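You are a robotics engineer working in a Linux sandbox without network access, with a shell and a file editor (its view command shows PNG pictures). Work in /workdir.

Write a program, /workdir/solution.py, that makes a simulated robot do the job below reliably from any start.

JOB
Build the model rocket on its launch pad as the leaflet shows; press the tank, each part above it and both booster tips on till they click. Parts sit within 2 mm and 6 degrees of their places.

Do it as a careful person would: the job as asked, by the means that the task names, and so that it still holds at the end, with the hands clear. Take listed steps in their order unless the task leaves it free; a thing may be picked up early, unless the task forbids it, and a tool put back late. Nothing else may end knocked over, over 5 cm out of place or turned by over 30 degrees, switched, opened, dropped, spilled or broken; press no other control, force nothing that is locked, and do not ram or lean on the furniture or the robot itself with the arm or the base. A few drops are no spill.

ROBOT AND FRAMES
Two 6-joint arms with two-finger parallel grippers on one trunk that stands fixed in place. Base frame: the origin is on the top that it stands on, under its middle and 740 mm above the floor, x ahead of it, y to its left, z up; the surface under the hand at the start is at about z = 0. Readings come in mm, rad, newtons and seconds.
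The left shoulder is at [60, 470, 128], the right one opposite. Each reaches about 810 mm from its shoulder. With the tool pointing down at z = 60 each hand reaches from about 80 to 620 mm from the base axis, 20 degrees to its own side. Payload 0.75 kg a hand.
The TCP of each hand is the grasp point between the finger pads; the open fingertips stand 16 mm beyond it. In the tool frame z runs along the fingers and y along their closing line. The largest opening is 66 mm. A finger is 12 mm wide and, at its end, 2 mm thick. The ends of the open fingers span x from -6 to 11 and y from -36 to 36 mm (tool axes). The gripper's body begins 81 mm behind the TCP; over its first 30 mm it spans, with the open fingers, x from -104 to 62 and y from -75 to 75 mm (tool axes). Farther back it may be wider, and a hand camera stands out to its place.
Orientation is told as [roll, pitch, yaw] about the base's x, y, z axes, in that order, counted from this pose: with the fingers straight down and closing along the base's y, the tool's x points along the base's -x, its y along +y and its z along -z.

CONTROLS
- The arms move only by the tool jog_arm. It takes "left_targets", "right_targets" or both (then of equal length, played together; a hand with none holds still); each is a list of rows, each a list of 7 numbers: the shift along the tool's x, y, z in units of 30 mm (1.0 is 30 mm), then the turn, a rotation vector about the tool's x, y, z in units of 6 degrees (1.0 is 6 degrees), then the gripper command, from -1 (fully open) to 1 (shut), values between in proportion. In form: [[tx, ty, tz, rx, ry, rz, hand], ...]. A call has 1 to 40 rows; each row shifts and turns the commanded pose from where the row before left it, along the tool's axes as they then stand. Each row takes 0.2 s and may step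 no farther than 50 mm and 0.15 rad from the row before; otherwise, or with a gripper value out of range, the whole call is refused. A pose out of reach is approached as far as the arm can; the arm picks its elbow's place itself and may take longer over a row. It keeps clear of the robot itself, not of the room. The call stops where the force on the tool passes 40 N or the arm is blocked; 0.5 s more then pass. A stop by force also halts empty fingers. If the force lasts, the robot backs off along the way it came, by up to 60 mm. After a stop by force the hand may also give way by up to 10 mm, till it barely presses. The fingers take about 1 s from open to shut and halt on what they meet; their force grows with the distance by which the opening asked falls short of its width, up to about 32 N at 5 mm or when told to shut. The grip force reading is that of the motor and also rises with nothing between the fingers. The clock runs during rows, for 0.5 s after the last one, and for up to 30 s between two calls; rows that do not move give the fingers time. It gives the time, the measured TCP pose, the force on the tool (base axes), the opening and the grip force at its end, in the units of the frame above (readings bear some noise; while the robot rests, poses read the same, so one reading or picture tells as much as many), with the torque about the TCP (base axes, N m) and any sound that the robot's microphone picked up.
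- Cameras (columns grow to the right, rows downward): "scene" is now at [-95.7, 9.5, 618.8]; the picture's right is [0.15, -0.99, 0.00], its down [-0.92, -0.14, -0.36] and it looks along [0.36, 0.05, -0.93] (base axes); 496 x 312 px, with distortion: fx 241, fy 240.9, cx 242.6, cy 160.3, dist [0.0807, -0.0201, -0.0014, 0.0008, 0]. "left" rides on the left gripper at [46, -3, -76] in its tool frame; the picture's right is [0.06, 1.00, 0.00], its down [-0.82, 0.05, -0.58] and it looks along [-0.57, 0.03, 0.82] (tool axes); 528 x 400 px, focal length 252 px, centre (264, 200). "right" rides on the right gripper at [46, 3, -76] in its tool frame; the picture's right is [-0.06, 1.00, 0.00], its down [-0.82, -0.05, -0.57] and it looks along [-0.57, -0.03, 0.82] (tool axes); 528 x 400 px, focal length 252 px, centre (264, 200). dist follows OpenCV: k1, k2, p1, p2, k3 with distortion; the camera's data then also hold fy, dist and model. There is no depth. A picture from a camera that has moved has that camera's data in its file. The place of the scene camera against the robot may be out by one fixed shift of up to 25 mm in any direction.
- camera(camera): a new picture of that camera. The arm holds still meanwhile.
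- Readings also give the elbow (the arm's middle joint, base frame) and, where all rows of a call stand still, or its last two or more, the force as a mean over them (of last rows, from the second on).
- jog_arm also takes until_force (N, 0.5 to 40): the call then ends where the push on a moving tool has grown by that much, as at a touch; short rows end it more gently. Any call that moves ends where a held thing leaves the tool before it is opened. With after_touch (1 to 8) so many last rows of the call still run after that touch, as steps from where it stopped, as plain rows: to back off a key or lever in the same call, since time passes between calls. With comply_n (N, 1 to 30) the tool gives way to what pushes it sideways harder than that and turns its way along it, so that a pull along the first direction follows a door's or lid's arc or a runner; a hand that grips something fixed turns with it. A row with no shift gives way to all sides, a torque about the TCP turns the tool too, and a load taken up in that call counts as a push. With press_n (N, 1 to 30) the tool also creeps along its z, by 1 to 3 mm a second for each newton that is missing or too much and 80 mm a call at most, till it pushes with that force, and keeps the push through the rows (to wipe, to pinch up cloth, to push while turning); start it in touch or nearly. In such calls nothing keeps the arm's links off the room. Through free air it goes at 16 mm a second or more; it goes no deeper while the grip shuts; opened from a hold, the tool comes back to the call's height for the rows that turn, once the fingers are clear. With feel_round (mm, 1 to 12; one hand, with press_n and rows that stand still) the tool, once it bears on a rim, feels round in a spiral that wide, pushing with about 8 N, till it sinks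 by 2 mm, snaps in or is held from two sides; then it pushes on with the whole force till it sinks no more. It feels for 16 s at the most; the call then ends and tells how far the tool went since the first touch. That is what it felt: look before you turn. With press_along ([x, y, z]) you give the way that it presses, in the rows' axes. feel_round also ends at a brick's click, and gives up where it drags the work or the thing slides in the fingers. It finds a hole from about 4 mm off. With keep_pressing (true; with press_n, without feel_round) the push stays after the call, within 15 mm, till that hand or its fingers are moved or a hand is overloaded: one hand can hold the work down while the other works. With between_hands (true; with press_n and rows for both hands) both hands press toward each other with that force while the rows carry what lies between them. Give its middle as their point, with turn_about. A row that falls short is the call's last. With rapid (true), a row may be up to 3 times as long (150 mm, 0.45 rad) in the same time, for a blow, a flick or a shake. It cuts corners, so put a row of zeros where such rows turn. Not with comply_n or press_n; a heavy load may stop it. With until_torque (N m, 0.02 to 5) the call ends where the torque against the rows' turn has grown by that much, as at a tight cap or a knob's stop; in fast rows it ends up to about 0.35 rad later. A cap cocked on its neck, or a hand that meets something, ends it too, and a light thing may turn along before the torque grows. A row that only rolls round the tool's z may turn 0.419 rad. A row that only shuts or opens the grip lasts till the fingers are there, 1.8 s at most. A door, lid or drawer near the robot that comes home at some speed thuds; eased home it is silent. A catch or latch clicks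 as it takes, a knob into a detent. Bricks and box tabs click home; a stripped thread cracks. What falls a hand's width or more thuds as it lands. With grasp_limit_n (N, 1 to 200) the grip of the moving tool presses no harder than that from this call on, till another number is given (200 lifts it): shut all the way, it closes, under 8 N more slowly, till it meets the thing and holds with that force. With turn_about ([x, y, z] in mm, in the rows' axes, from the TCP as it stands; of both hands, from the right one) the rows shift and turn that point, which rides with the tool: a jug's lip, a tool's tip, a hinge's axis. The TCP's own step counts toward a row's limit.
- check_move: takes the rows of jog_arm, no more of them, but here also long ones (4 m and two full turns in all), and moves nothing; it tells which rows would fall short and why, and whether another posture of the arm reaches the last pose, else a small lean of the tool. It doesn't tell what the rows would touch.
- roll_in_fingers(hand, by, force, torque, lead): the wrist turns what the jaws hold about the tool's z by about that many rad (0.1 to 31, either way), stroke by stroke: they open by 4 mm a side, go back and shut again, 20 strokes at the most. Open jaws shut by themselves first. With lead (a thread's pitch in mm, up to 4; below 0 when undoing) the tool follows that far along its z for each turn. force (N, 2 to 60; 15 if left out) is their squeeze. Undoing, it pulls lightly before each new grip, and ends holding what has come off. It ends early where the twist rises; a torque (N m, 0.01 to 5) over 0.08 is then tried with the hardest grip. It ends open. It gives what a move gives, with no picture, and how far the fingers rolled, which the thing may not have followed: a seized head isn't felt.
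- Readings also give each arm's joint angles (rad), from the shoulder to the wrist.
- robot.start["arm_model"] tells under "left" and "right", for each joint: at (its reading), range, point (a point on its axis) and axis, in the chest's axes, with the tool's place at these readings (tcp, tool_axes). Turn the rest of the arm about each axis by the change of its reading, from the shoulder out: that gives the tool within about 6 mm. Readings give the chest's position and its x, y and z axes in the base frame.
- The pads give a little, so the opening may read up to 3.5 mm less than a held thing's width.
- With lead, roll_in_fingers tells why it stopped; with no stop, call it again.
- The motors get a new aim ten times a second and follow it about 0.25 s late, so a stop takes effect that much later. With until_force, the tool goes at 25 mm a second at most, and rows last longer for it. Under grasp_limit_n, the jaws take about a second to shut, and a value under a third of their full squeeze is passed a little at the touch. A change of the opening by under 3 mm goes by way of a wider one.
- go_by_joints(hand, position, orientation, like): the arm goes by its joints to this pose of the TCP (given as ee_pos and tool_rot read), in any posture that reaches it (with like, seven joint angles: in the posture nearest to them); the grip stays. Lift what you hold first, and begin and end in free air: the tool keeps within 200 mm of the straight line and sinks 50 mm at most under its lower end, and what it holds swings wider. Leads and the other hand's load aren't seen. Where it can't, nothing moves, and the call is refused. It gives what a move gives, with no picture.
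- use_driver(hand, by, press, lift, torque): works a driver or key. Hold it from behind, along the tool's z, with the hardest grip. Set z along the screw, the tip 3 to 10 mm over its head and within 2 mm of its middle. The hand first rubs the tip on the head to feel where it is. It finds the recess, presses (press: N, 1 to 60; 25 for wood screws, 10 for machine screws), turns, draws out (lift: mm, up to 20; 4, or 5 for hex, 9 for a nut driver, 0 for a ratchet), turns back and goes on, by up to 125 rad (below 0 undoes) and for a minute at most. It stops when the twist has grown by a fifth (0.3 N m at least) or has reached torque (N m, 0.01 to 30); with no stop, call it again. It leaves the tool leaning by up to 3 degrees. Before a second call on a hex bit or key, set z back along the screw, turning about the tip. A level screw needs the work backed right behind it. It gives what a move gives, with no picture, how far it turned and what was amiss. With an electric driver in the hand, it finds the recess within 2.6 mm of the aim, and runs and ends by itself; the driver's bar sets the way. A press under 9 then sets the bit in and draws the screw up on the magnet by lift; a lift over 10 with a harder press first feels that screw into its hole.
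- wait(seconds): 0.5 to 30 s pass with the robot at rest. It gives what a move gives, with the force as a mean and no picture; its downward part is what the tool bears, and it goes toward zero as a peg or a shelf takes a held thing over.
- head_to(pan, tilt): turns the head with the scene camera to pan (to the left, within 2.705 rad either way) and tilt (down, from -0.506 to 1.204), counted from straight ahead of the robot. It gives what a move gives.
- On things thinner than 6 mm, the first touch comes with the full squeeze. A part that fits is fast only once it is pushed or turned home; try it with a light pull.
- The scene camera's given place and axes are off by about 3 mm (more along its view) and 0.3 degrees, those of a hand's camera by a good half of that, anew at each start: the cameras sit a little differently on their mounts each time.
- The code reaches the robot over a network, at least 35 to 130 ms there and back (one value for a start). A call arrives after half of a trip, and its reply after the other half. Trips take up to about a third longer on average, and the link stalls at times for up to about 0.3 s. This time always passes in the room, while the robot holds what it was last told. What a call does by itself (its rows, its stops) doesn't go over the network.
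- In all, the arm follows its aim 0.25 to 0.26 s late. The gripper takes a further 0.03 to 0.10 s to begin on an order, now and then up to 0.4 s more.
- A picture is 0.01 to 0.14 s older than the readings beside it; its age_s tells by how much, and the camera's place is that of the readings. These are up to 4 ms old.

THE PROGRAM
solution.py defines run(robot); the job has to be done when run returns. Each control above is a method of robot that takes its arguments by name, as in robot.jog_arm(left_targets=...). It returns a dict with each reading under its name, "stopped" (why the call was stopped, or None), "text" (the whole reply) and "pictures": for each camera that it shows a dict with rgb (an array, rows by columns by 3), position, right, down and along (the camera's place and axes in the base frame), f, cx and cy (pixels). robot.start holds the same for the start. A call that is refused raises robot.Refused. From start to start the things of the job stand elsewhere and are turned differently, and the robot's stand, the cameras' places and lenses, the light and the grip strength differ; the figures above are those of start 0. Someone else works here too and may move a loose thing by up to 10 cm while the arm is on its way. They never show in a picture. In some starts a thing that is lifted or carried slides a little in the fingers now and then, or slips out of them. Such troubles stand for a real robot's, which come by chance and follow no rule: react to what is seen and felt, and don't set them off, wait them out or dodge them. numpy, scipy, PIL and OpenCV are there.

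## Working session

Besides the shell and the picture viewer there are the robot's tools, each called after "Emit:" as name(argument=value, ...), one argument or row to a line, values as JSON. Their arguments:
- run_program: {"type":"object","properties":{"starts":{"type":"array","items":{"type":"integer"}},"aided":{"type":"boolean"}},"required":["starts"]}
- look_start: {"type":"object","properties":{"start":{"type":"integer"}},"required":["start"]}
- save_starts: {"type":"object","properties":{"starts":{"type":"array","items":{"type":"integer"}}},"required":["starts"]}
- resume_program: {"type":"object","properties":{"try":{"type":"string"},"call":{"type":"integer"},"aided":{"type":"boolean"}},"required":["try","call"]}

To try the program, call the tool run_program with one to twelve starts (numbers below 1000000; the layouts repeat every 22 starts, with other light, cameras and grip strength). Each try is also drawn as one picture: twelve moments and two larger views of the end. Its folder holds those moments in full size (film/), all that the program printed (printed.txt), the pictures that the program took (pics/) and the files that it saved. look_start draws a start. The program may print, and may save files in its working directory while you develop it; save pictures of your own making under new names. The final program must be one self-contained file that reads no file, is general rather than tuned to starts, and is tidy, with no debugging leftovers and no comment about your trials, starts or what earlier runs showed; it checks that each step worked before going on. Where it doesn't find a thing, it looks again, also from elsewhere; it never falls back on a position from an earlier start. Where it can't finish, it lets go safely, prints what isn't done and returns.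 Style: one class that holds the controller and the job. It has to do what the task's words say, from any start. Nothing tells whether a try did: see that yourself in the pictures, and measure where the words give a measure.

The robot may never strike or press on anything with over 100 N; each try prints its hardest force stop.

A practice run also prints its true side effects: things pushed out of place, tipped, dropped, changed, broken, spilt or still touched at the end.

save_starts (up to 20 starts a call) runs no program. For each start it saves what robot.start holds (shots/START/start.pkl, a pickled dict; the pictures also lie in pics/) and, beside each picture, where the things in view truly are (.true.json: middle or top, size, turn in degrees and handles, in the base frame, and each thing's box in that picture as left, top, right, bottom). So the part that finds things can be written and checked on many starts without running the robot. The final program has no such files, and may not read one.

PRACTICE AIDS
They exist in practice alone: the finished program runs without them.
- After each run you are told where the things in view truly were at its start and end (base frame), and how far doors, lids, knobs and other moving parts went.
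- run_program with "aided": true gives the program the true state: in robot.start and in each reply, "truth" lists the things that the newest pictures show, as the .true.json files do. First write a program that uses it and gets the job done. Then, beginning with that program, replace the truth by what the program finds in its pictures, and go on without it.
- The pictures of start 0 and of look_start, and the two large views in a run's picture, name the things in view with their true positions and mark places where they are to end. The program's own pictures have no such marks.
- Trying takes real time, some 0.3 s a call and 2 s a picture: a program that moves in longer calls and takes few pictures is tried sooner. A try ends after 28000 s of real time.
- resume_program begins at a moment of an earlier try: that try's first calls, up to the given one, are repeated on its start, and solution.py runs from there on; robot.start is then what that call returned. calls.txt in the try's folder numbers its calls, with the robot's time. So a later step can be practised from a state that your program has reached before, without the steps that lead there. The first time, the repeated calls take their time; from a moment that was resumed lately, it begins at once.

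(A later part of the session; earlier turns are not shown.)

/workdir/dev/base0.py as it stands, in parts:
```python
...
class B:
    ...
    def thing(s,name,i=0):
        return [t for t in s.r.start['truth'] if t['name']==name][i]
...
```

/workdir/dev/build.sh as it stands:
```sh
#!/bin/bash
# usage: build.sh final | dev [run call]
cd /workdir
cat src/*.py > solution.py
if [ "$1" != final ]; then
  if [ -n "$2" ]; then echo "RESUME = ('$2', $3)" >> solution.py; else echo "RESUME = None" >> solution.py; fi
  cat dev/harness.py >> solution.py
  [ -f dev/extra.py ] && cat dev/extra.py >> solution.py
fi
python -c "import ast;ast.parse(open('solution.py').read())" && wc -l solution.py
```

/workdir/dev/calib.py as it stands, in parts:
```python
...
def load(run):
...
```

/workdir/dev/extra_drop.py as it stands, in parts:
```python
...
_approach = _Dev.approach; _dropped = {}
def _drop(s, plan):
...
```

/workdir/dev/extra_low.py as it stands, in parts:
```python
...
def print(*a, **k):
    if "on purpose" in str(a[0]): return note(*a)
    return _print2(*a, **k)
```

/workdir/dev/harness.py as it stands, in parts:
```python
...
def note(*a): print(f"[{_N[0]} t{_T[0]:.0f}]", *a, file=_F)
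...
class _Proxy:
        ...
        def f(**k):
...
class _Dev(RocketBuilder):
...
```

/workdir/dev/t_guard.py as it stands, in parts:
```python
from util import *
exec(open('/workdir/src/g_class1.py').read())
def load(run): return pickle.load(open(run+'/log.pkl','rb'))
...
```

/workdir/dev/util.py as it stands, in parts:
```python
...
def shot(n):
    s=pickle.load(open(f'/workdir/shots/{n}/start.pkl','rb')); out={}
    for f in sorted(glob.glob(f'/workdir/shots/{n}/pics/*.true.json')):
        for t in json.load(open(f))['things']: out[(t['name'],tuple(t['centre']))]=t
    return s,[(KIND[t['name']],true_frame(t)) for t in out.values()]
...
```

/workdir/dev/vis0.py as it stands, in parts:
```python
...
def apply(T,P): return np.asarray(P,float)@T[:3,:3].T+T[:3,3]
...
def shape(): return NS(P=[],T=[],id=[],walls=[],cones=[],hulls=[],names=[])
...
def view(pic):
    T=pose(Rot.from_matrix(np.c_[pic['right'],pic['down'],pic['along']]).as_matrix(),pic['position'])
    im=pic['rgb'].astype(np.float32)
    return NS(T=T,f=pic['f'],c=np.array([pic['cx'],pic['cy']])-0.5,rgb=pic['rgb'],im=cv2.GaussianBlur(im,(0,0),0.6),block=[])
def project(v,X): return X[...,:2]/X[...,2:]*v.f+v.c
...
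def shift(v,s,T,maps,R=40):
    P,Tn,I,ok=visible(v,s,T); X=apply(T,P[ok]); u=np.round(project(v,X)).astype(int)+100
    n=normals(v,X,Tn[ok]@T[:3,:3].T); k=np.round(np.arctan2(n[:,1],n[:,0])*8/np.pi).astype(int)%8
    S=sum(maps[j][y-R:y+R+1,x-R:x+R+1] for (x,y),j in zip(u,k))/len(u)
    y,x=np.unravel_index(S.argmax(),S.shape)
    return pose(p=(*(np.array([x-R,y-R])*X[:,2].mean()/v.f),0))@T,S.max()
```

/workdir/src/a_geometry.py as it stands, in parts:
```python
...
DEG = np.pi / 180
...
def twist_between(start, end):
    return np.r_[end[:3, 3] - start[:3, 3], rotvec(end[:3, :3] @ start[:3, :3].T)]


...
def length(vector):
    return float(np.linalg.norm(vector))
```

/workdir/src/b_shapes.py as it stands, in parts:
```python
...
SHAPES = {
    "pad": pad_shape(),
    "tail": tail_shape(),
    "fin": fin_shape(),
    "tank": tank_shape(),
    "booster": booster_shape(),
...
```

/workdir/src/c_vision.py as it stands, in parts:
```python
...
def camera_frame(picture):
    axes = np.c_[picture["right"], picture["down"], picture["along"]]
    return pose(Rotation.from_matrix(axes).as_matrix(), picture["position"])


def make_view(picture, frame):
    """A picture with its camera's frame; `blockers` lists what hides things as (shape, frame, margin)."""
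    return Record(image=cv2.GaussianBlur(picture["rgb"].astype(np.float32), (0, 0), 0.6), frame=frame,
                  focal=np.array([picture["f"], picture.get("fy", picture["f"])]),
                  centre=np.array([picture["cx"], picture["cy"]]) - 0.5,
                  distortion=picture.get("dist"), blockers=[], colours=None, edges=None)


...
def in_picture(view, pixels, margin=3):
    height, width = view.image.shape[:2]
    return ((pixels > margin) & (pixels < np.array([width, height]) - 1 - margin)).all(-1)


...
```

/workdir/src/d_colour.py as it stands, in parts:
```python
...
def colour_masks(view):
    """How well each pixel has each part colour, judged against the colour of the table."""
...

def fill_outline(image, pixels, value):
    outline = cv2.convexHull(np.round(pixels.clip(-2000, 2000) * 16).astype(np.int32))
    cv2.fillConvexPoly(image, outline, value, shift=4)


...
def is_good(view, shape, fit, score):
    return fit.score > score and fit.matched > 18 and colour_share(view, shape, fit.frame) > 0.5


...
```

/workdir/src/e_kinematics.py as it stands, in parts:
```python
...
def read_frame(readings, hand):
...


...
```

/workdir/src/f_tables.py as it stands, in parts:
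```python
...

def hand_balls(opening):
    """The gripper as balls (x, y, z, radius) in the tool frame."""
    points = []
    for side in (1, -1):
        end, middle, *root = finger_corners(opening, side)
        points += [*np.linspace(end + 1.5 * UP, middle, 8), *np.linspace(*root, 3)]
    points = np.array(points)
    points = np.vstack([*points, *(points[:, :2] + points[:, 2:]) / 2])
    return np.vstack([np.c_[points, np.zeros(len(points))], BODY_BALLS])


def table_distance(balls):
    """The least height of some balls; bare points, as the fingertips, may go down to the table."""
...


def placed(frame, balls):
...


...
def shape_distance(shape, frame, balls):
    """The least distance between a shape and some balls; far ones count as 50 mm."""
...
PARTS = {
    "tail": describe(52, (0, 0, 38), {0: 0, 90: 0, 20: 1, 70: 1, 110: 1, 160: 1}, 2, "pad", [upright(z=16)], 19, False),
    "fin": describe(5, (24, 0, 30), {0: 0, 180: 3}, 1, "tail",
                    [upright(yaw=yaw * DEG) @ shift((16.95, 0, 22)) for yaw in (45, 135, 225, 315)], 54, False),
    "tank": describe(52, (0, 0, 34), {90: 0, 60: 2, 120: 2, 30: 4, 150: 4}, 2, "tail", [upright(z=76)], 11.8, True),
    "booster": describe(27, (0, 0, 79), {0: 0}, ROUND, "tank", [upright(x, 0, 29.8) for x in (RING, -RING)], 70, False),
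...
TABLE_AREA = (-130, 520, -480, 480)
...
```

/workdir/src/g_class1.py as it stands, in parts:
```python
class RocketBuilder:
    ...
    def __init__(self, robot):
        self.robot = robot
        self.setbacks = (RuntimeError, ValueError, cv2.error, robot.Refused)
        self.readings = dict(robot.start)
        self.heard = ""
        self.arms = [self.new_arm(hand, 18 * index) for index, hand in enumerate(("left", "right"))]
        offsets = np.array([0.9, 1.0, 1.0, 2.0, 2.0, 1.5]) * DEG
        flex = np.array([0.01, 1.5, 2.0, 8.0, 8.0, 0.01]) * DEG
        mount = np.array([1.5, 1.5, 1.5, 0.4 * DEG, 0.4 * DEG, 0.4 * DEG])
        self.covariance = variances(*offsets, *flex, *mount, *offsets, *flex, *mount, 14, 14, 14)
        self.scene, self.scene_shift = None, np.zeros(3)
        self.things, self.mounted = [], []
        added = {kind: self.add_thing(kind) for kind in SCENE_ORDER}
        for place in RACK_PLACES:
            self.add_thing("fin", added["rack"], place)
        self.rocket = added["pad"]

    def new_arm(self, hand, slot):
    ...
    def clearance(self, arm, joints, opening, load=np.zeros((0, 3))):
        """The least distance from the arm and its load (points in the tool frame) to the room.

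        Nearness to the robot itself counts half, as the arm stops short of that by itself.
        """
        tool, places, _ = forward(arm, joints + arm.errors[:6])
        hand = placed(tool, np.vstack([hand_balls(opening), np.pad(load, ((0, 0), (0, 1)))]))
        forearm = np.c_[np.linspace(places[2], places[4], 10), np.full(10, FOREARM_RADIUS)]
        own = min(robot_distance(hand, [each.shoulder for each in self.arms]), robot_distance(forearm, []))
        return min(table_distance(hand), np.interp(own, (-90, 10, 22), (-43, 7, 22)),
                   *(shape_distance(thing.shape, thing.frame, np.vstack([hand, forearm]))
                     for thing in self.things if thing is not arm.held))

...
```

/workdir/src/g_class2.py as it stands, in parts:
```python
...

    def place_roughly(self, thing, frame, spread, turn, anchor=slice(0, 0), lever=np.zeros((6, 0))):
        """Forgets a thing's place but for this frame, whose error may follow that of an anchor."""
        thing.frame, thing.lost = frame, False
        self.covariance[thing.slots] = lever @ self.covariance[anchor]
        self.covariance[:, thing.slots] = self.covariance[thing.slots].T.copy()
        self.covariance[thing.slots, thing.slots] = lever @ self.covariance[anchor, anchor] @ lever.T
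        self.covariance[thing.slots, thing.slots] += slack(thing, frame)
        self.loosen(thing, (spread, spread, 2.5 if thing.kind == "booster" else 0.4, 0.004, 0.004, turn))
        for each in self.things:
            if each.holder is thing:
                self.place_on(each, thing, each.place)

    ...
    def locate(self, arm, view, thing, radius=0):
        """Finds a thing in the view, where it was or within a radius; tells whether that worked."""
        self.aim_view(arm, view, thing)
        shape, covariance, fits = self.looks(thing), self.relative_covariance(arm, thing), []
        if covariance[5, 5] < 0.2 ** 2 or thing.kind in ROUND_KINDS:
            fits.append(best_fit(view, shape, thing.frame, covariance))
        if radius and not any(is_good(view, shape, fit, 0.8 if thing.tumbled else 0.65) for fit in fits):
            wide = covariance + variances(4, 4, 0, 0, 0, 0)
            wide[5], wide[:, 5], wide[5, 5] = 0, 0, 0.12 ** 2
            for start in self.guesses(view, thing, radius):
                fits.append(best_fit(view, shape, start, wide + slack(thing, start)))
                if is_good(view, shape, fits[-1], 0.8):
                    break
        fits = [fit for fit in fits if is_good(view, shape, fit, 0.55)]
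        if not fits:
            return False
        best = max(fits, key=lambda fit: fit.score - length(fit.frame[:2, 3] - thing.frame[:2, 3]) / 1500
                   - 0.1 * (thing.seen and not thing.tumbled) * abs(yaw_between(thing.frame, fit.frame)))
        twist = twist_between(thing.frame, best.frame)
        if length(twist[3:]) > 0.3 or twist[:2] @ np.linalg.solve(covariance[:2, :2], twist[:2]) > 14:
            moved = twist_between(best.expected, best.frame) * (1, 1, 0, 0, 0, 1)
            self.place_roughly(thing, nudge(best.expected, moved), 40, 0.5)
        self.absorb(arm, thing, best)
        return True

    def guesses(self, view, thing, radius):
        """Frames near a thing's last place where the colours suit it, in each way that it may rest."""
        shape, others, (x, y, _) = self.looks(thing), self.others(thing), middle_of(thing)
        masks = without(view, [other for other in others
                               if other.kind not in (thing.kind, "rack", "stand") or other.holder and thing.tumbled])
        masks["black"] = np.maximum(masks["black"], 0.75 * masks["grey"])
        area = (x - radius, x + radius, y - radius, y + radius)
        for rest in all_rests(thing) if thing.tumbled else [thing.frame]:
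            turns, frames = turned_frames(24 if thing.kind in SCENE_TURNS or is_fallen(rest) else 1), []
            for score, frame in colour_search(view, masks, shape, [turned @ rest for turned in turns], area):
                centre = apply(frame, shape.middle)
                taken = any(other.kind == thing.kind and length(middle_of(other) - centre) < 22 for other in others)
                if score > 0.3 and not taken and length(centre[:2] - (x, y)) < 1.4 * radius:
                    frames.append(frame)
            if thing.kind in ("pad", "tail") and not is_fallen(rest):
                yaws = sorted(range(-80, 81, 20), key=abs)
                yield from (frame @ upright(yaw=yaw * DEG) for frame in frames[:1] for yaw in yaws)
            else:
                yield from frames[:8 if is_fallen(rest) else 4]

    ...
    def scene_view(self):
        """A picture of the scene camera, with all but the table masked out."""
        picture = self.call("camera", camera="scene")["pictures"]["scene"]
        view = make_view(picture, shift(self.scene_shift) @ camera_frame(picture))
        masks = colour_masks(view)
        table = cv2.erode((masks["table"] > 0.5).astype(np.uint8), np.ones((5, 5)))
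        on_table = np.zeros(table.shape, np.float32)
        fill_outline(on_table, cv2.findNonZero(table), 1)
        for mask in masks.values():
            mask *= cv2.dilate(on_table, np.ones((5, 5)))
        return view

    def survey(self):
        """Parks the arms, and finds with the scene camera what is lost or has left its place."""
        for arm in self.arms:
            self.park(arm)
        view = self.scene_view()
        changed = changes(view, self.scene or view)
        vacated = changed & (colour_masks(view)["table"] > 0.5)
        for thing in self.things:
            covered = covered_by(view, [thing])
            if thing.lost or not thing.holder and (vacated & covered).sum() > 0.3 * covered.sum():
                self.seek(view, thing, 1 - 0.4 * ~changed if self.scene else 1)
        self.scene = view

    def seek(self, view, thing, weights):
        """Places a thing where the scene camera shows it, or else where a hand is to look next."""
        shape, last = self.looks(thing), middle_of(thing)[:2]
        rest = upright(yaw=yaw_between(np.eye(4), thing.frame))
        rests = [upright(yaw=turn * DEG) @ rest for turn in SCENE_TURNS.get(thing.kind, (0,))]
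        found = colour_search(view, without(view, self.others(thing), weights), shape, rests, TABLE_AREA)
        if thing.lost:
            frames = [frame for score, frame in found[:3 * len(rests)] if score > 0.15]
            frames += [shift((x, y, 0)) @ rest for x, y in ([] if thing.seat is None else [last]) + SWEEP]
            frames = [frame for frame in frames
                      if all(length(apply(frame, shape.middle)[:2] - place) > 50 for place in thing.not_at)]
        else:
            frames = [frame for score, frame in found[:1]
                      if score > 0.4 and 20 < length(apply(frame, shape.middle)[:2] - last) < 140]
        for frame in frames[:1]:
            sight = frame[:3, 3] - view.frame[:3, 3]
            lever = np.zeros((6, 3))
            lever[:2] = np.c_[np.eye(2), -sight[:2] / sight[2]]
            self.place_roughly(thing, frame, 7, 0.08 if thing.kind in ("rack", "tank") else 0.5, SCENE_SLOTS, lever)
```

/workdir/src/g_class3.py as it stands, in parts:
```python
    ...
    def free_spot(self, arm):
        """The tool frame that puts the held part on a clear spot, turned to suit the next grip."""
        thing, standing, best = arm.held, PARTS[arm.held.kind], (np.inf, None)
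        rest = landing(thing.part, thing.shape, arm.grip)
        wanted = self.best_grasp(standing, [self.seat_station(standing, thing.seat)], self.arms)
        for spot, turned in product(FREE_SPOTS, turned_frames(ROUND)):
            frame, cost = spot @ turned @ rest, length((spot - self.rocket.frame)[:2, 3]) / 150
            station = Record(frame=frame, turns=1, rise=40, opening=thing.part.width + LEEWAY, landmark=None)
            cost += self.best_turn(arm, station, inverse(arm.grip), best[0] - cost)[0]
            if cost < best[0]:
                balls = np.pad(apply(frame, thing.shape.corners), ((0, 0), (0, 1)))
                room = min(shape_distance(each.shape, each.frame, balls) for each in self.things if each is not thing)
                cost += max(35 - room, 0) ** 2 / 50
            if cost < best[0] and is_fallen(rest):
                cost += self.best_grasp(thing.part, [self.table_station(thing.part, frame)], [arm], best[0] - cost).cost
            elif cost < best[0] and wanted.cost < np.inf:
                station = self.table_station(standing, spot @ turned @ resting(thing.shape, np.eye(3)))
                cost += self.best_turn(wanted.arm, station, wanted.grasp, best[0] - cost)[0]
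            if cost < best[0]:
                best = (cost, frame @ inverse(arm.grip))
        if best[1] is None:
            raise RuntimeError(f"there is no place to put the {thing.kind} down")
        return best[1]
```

View /tmp/a.png

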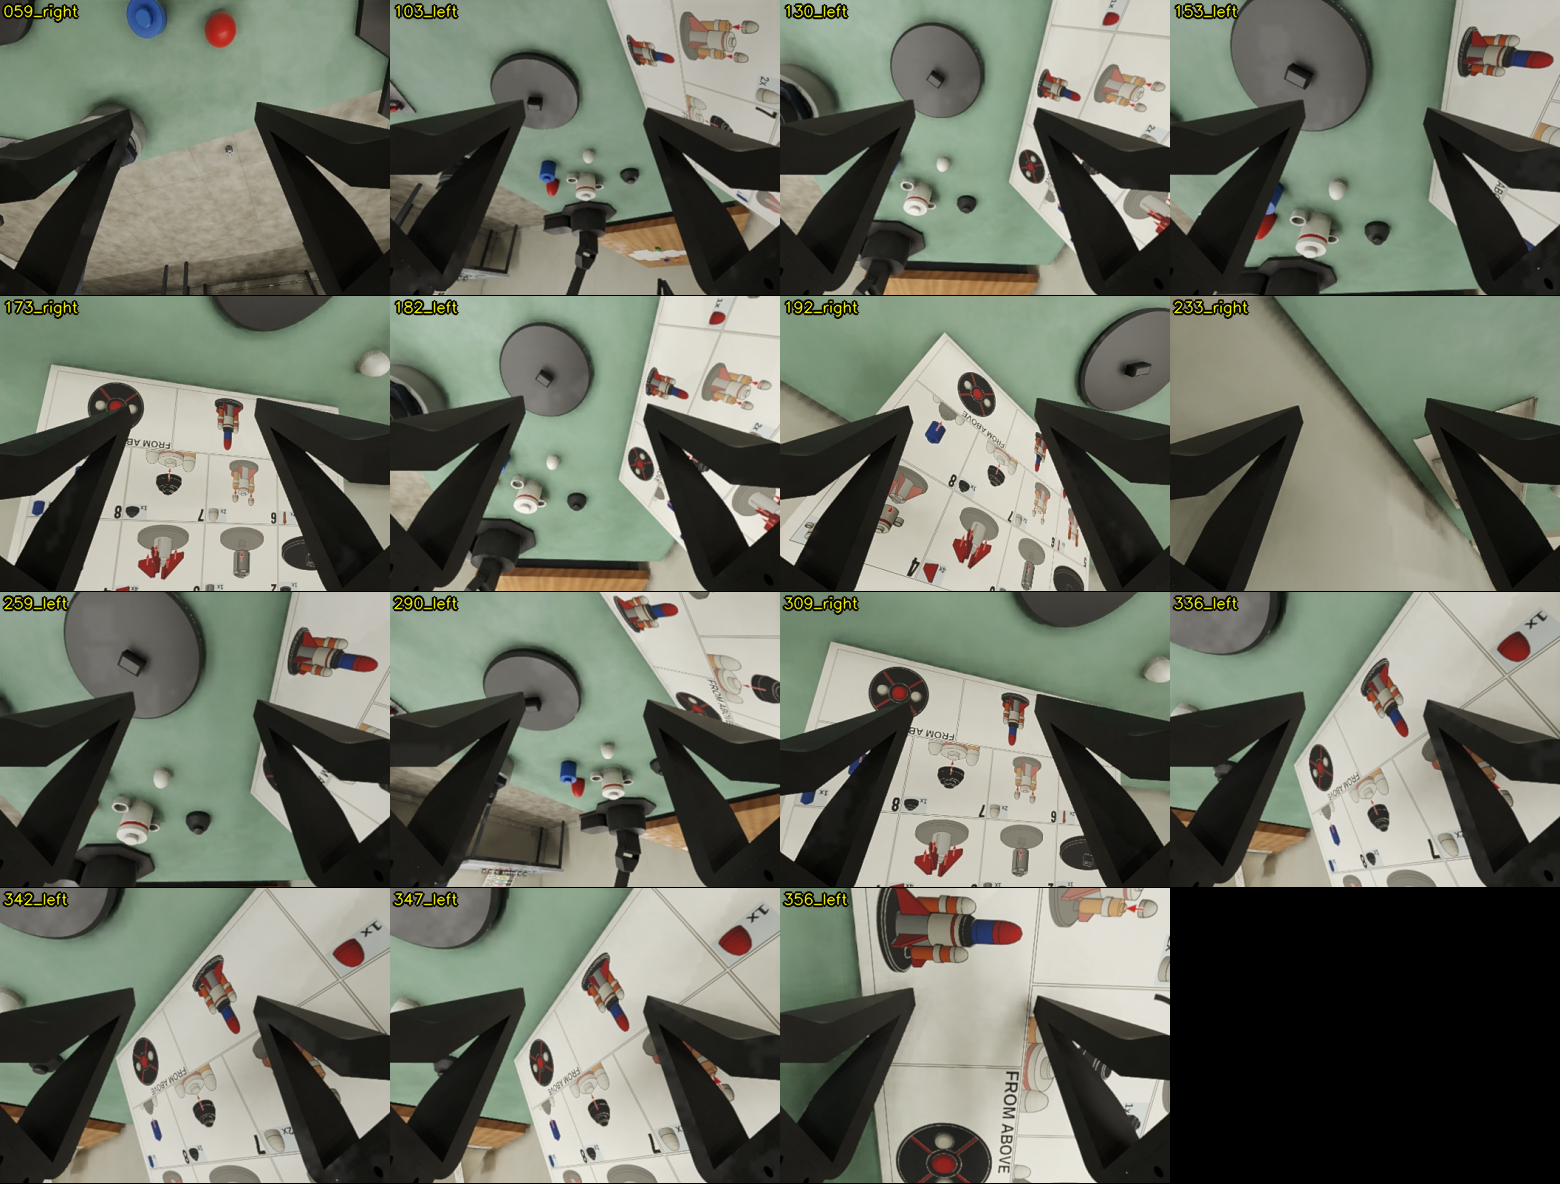

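```bash
cd /workdir; cat > /tmp/e.py <<'E'
from dev.ed import sub
sub('src/d_colour.py', '''def fill_outline(image''', '''def table_pixels(view):
    return cv2.erode((colour_masks(view)["table"] > 0.5).astype(np.uint8), np.ones((5, 5)))


def table_edges(view):
    """How far ahead the table begins and ends."""
    grid = np.mgrid[-300:900:5, -600:601:20, 0:1].reshape(3, -1).T
    grid = grid[in_picture(view, project(view, grid))]
    columns, rows = project(view, grid).round().astype(int).T
    ahead = grid[table_pixels(view)[rows, columns] > 0, 0]
    return ahead.min(), ahead.max()


def fill_outline(image''')
sub('src/g_class2.py', '''        masks = colour_masks(view)
        table = cv2.erode((masks["table"] > 0.5).astype(np.uint8), np.ones((5, 5)))
        on_table = np.zeros(table.shape, np.float32)
        fill_outline(on_table, cv2.findNonZero(table), 1)
        for mask in masks.values():
''', '''        on_table = np.zeros(view.image.shape[:2], np.float32)
        fill_outline(on_table, cv2.findNonZero(table_pixels(view)), 1)
        for mask in colour_masks(view).values():
''')
sub('src/g_class2.py', '''        view = self.scene_view()
''', '''        view = self.scene_view()
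        self.near_edge, self.far_edge = table_edges(view)
''')
sub('src/g_class2.py', '''    def place_roughly(''', '''    def has_room(self, thing, frame):
        """Whether a thing can be in this frame; a part has to be on the table and outside the leaflet."""
        on_table = self.near_edge - 15 < apply(frame, thing.shape.middle)[0] < self.far_edge
        gap = shape_distance(self.leaflet.shape, self.leaflet.frame, as_balls(apply(frame, thing.shape.corners)))
        return thing.part is None or on_table and gap > -10

    def place_roughly(''')
sub('src/g_class2.py', '''if is_good(view, shape, fit, 0.55)]
''', '''if is_good(view, shape, fit, 0.55) and self.has_room(thing, fit.frame)]
''')
sub('src/g_class2.py', '''                if score > 0.3 and not taken and length(centre[:2] - (x, y)) < 1.4 * radius:
''', '''                near = length(centre[:2] - (x, y)) < 1.4 * radius
                if score > 0.3 and near and not taken and self.has_room(thing, frame):
''')
sub('src/g_class2.py', '''rests, TABLE_AREA)
''', '''rests, TABLE_AREA)
        found = [(score, frame) for score, frame in found if self.has_room(thing, frame)]
''')
sub('src/g_class1.py', '''        self.things, self.mounted = [], []
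''', '''        self.near_edge, self.far_edge = -np.inf, np.inf
        self.things, self.mounted = [], []
''')
sub('src/g_class1.py', '''        self.rocket = added["pad"]
''', '''        self.rocket, self.leaflet = added["pad"], added["leaflet"]
''')
sub('src/g_class1.py', '''        Nearness to the robot itself counts half, as the arm stops short of that by itself.
''', '''        The table's far edge counts as a wall. Nearness to the robot itself counts half, as the arm
        stops short of that by itself.
''')
sub('src/g_class1.py', '''np.pad(load, ((0, 0), (0, 1)))''', '''as_balls(load)''')
sub('src/g_class1.py', '''        return min(table_distance(hand), np.interp''', '''        wall = self.far_edge - (hand[:, 0] + hand[:, 3]).max()
        return min(table_distance(hand), wall, np.interp''')
sub('src/g_class3.py', '''np.pad(apply(frame, thing.shape.corners), ((0, 0), (0, 1)))''', '''as_balls(apply(frame, thing.shape.corners))''')
sub('src/f_tables.py', '''def hand_balls(opening):''', '''def as_balls(points):
    return np.pad(points, ((0, 0), (0, 1)))


def hand_balls(opening):''')
sub('src/f_tables.py', '''np.c_[points, np.zeros(len(points))]''', '''as_balls(points)''')
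E
PYTHONPATH=. python /tmp/e.py; bash dev/build.sh dev; cd dev; timeout 300 python fake.py 3 | tail; cat > t_wall.py <<'E'
from util import *
import __main__
truth={}
for d in glob.glob('/workdir/shots/*'):
    n=int(d.split('/')[-1])
    for k,T in shot(n)[1]:
        if k=='leaflet': truth[n%22]=T
B=hand_balls(66)
for r in sorted(glob.glob('/workdir/runs/03[237]_*')):
    n=int(r.split('start')[1]); log=pickle.load(open(r+'/log.pkl','rb'))
    st=pickle.load(open(max(glob.glob(r+'/state_*.pkl'),key=lambda f:int(f.split('_')[-1][:-4])),'rb'))
    L=[t for t in st['things'] if t.kind=='leaflet'][0]; E=[]; far=0; gap=99; xmin=999
    for e in log:
        if e[0]=='call':
            if 'left_ee_pos' in e[4]:
                for h in('left','right'): b=placed(read_frame(e[4],h),B); far=max(far,(b[:,0]+b[:,3]).max())
            if e[2]=='camera' and e[3]['camera']=='scene':
                p=dict(e[4]['pictures']['scene']); p['rgb']=cv2.imdecode(p['rgb'],1); E.append(table_edges(make_view(p,shift(st['scene_shift'])@camera_frame(p))))
        elif e[0]=='fit' and e[2]=='locate' and e[3]['ok'] and e[3]['kind'] in PARTS:
            s=SHAPES[e[3]['kind']]; gap=min(gap,shape_distance(L.shape,L.frame,as_balls(apply(e[3]['frame'],s.corners)))); xmin=min(xmin,apply(e[3]['frame'],s.middle)[0])
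    E=np.array(E); print(n%22,n,'near',E[:,0].min(),E[:,0].max(),'xmin %.0f'%xmin,'far',E[:,1].min(),E[:,1].max(),'hand %.0f'%far,'gap %.0f'%gap,'leaf err',(twist_between(truth[n%22],L.frame)*[1,1,1,1,1,1/DEG])[[0,1,5]].round() if n%22 in truth else None)
E
python t_wall.py | sort -n
```

```text
1984 solution.py
The rocket is built.
0 132 near -75 -75 xmin -52 far 610 615 hand 414 gap 50 leaf err [ 3. -1.  1.]
0 154 near -75 -75 xmin -54 far 610 610 hand 449 gap 50 leaf err [ 0. -3.  1.]
1 111 near -75 -75 xmin 8 far 615 615 hand 551 gap 50 leaf err [ 9.  1. -2.]
1 133 near -70 -70 xmin 8 far 615 615 hand 447 gap 50 leaf err [ 5. -1. -2.]
1 155 near -70 -70 xmin 3 far 615 615 hand 482 gap 50 leaf err [ 9.  4. -2.]
2 112 near -75 -75 xmin 2 far 610 610 hand 509 gap 36 leaf err [ 6. -3.  2.]
2 134 near -75 -75 xmin 2 far 610 610 hand 458 gap 38 leaf err [ 8. -8.  2.]
2 156 near -75 -75 xmin 1 far 620 620 hand 414 gap 21 leaf err [ 4. -3. -2.]
3 113 near -70 -70 xmin 8 far 615 620 hand 500 gap 50 leaf err [ 5.  4. -3.]
3 135 near -70 -70 xmin 7 far 620 620 hand 506 gap 50 leaf err [12. -1.  1.]
3 157 near -70 -70 xmin 8 far 615 615 hand 467 gap 50 leaf err [ 6. -2.  1.]
4 114 near -120 -120 xmin -28 far 565 570 hand 499 gap 30 leaf err [-0.  1.  1.]
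4 136 near -115 -115 xmin -26 far 570 570 hand 482 gap 36 leaf err [6. 3. 1.]
4 158 near -120 -120 xmin -27 far 580 580 hand 480 gap 35 leaf err [ 6. -3.  1.]
5 115 near -70 -70 xmin 36 far 615 615 hand 438 gap 50 leaf err [10.  0.  0.]
5 9003 near -70 -70 xmin 35 far 615 620 hand 501 gap 43 leaf err [ 7. -2.  0.]
6 116 near -120 -120 xmin -80 far 560 565 hand 492 gap 30 leaf err [ 5. -3. -2.]
6 160 near -120 -120 xmin -80 far 570 570 hand 453 gap 29 leaf err [ 2. -1. -2.]
7 117 near -70 -70 xmin 21 far 610 610 hand 505 gap 50 leaf err None
8 118 near -75 -75 xmin -4 far 610 610 hand 471 gap 50 leaf err [ 6.  4. -1.]
9 119 near -70 -70 xmin 42 far 615 615 hand 506 gap 24 leaf err [-3. -8.  1.]
10 120 near -75 -75 xmin 35 far 610 610 hand 485 gap 37 leaf err [ 6. -3.  1.]
11 121 near -70 -70 xmin 48 far 615 615 hand 505 gap 32 leaf err None
12 122 near -70 -65 xmin 5 far 625 625 hand 535 gap 50 leaf err [12.  3.  0.]
13 123 near -70 -70 xmin -6 far 620 620 hand 469 gap 50 leaf err [ 7. -4.  0.]
14 124 near -75 -75 xmin -25 far 610 610 hand 516 gap 50 leaf err [ 8. -3.  0.]
15 125 near -65 -65 xmin -1 far 615 615 hand 419 gap 43 leaf err [10.  9. -2.]
16 126 near -70 -70 xmin 7 far 610 610 hand 504 gap 50 leaf err [7. 3. 0.]
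17 127 near -75 -75 xmin 75 far 600 600 hand 505 gap 47 leaf err [ 1. -3.  1.]
18 128 near -70 -70 xmin 51 far 615 615 hand 449 gap 50 leaf err [11.  5.  0.]
18 150 near -70 -70 xmin 50 far 610 610 hand 463 gap 47 leaf err [ 7. -1.  0.]
19 129 near -65 -65 xmin 29 far 625 625 hand 432 gap 50 leaf err [18. 10.  0.]
19 151 near -65 -65 xmin 28 far 620 620 hand 453 gap 43 leaf err [8. 5. 0.]
20 152 near -70 -70 xmin 24 far 615 615 hand 463 gap 50 leaf err None
21 153 near -75 -75 xmin 14 far 610 610 hand 486 gap 33 leaf err None
21 43 near -75 -75 xmin 16 far 610 610 hand 478 gap 33 leaf err None
```

```bash
cd /workdir; cat dev/extra_low.py
```

```text
# ---- dev: drop every part once
_approach = _Dev.approach; _dropped = {}
def _drop(s, plan):
    arm, thing = plan.arm, plan.thing; n = len(s.mounted)
    if n in _dropped or n in (2, 4) or is_fallen(thing.frame): return _approach(s, plan)
    _dropped[n] = 1; rng = np.random.default_rng(n + int(abs(s.rocket.frame[0, 3]) * 1000))
    spots = [p for p in FREE_SPOTS if 130 < p[0, 3] < 350 and length(p[:2, 3] - arm.shoulder[:2]) < 520]
    spot = max(spots, key=lambda p: min(min(shape_distance(e.shape, e.frame, np.array([[*p[:2, 3], 10, 40.]])) for e in s.others(thing)), 50) + 15 * rng.random())
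    T = s.tool(arm).copy(); T[:3, 3] = (*spot[:2, 3], 130); s.travel(arm, T)
    a = rng.random() * 6.28; T = nudge(T, np.r_[0, 0, -15, 0.55 * np.cos(a), 0.55 * np.sin(a), 0]); s.glide(arm, T)
    note(" DROP", thing.kind, T[:3, 3].round()); s.set_opening(arm, 66); s.lift(arm, 30); s.set_opening(arm, 0)
    raise RuntimeError("dropped on purpose")
_Dev.approach = _drop
_mode = [None]
def _m(s):
    if _mode[0] is None: _mode[0] = int(abs(s.robot.start["left_ee_pos"][0]) * 10) % 2; print("MODE", ("low", "drop")[_mode[0]])
    return _mode[0]
_Dev.approach = lambda s, plan: _drop(s, plan) if _m(s) else _approach(s, plan)
_pick = _Dev.pick; _settle = _Dev.settle; _low = [0]
def _pk2(s, rough):
    _low[0] = 8 * (not _m(s) and rough.thing.kind in ("tip", "adapter", "nose"))
    try: return _pick(s, rough)
    finally: _low[0] = 0
def _st2(s, arm, target, tolerance, point=PINCH):
    return _settle(s, arm, shift(UP * -_low[0]) @ target, tolerance, point)
_Dev.pick = _pk2; _Dev.settle = _st2
_print2 = print
def print(*a, **k):
    if "on purpose" in str(a[0]): return note(*a)
    return _print2(*a, **k)
```

```bash
cd /workdir; cp dev/extra_drop.py dev/extra.py; cat >> dev/extra.py <<'E'
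def _pick_drop(s, plan):
    k = int(abs(s.robot.start["left_ee_pos"][0]) * 10) % 3; n = len(s.mounted)
    plain = length(s.rocket.frame[:2, 3] - (234, 47)) < 20 or not (n == 0 or n % 3 == k)
    return _approach(s, plan) if plain else _drop(s, plan)
_Dev.approach = _pick_drop
_print2 = print
def print(*a, **k):
    if "on purpose" in str(a[0]) or "another grip" in str(a[0]): return note(*a)
    return _print2(*a, **k)
E
bash dev/build.sh dev; mv dev/extra.py dev/extra_drop3.py
```

```text
2007 solution.py
```

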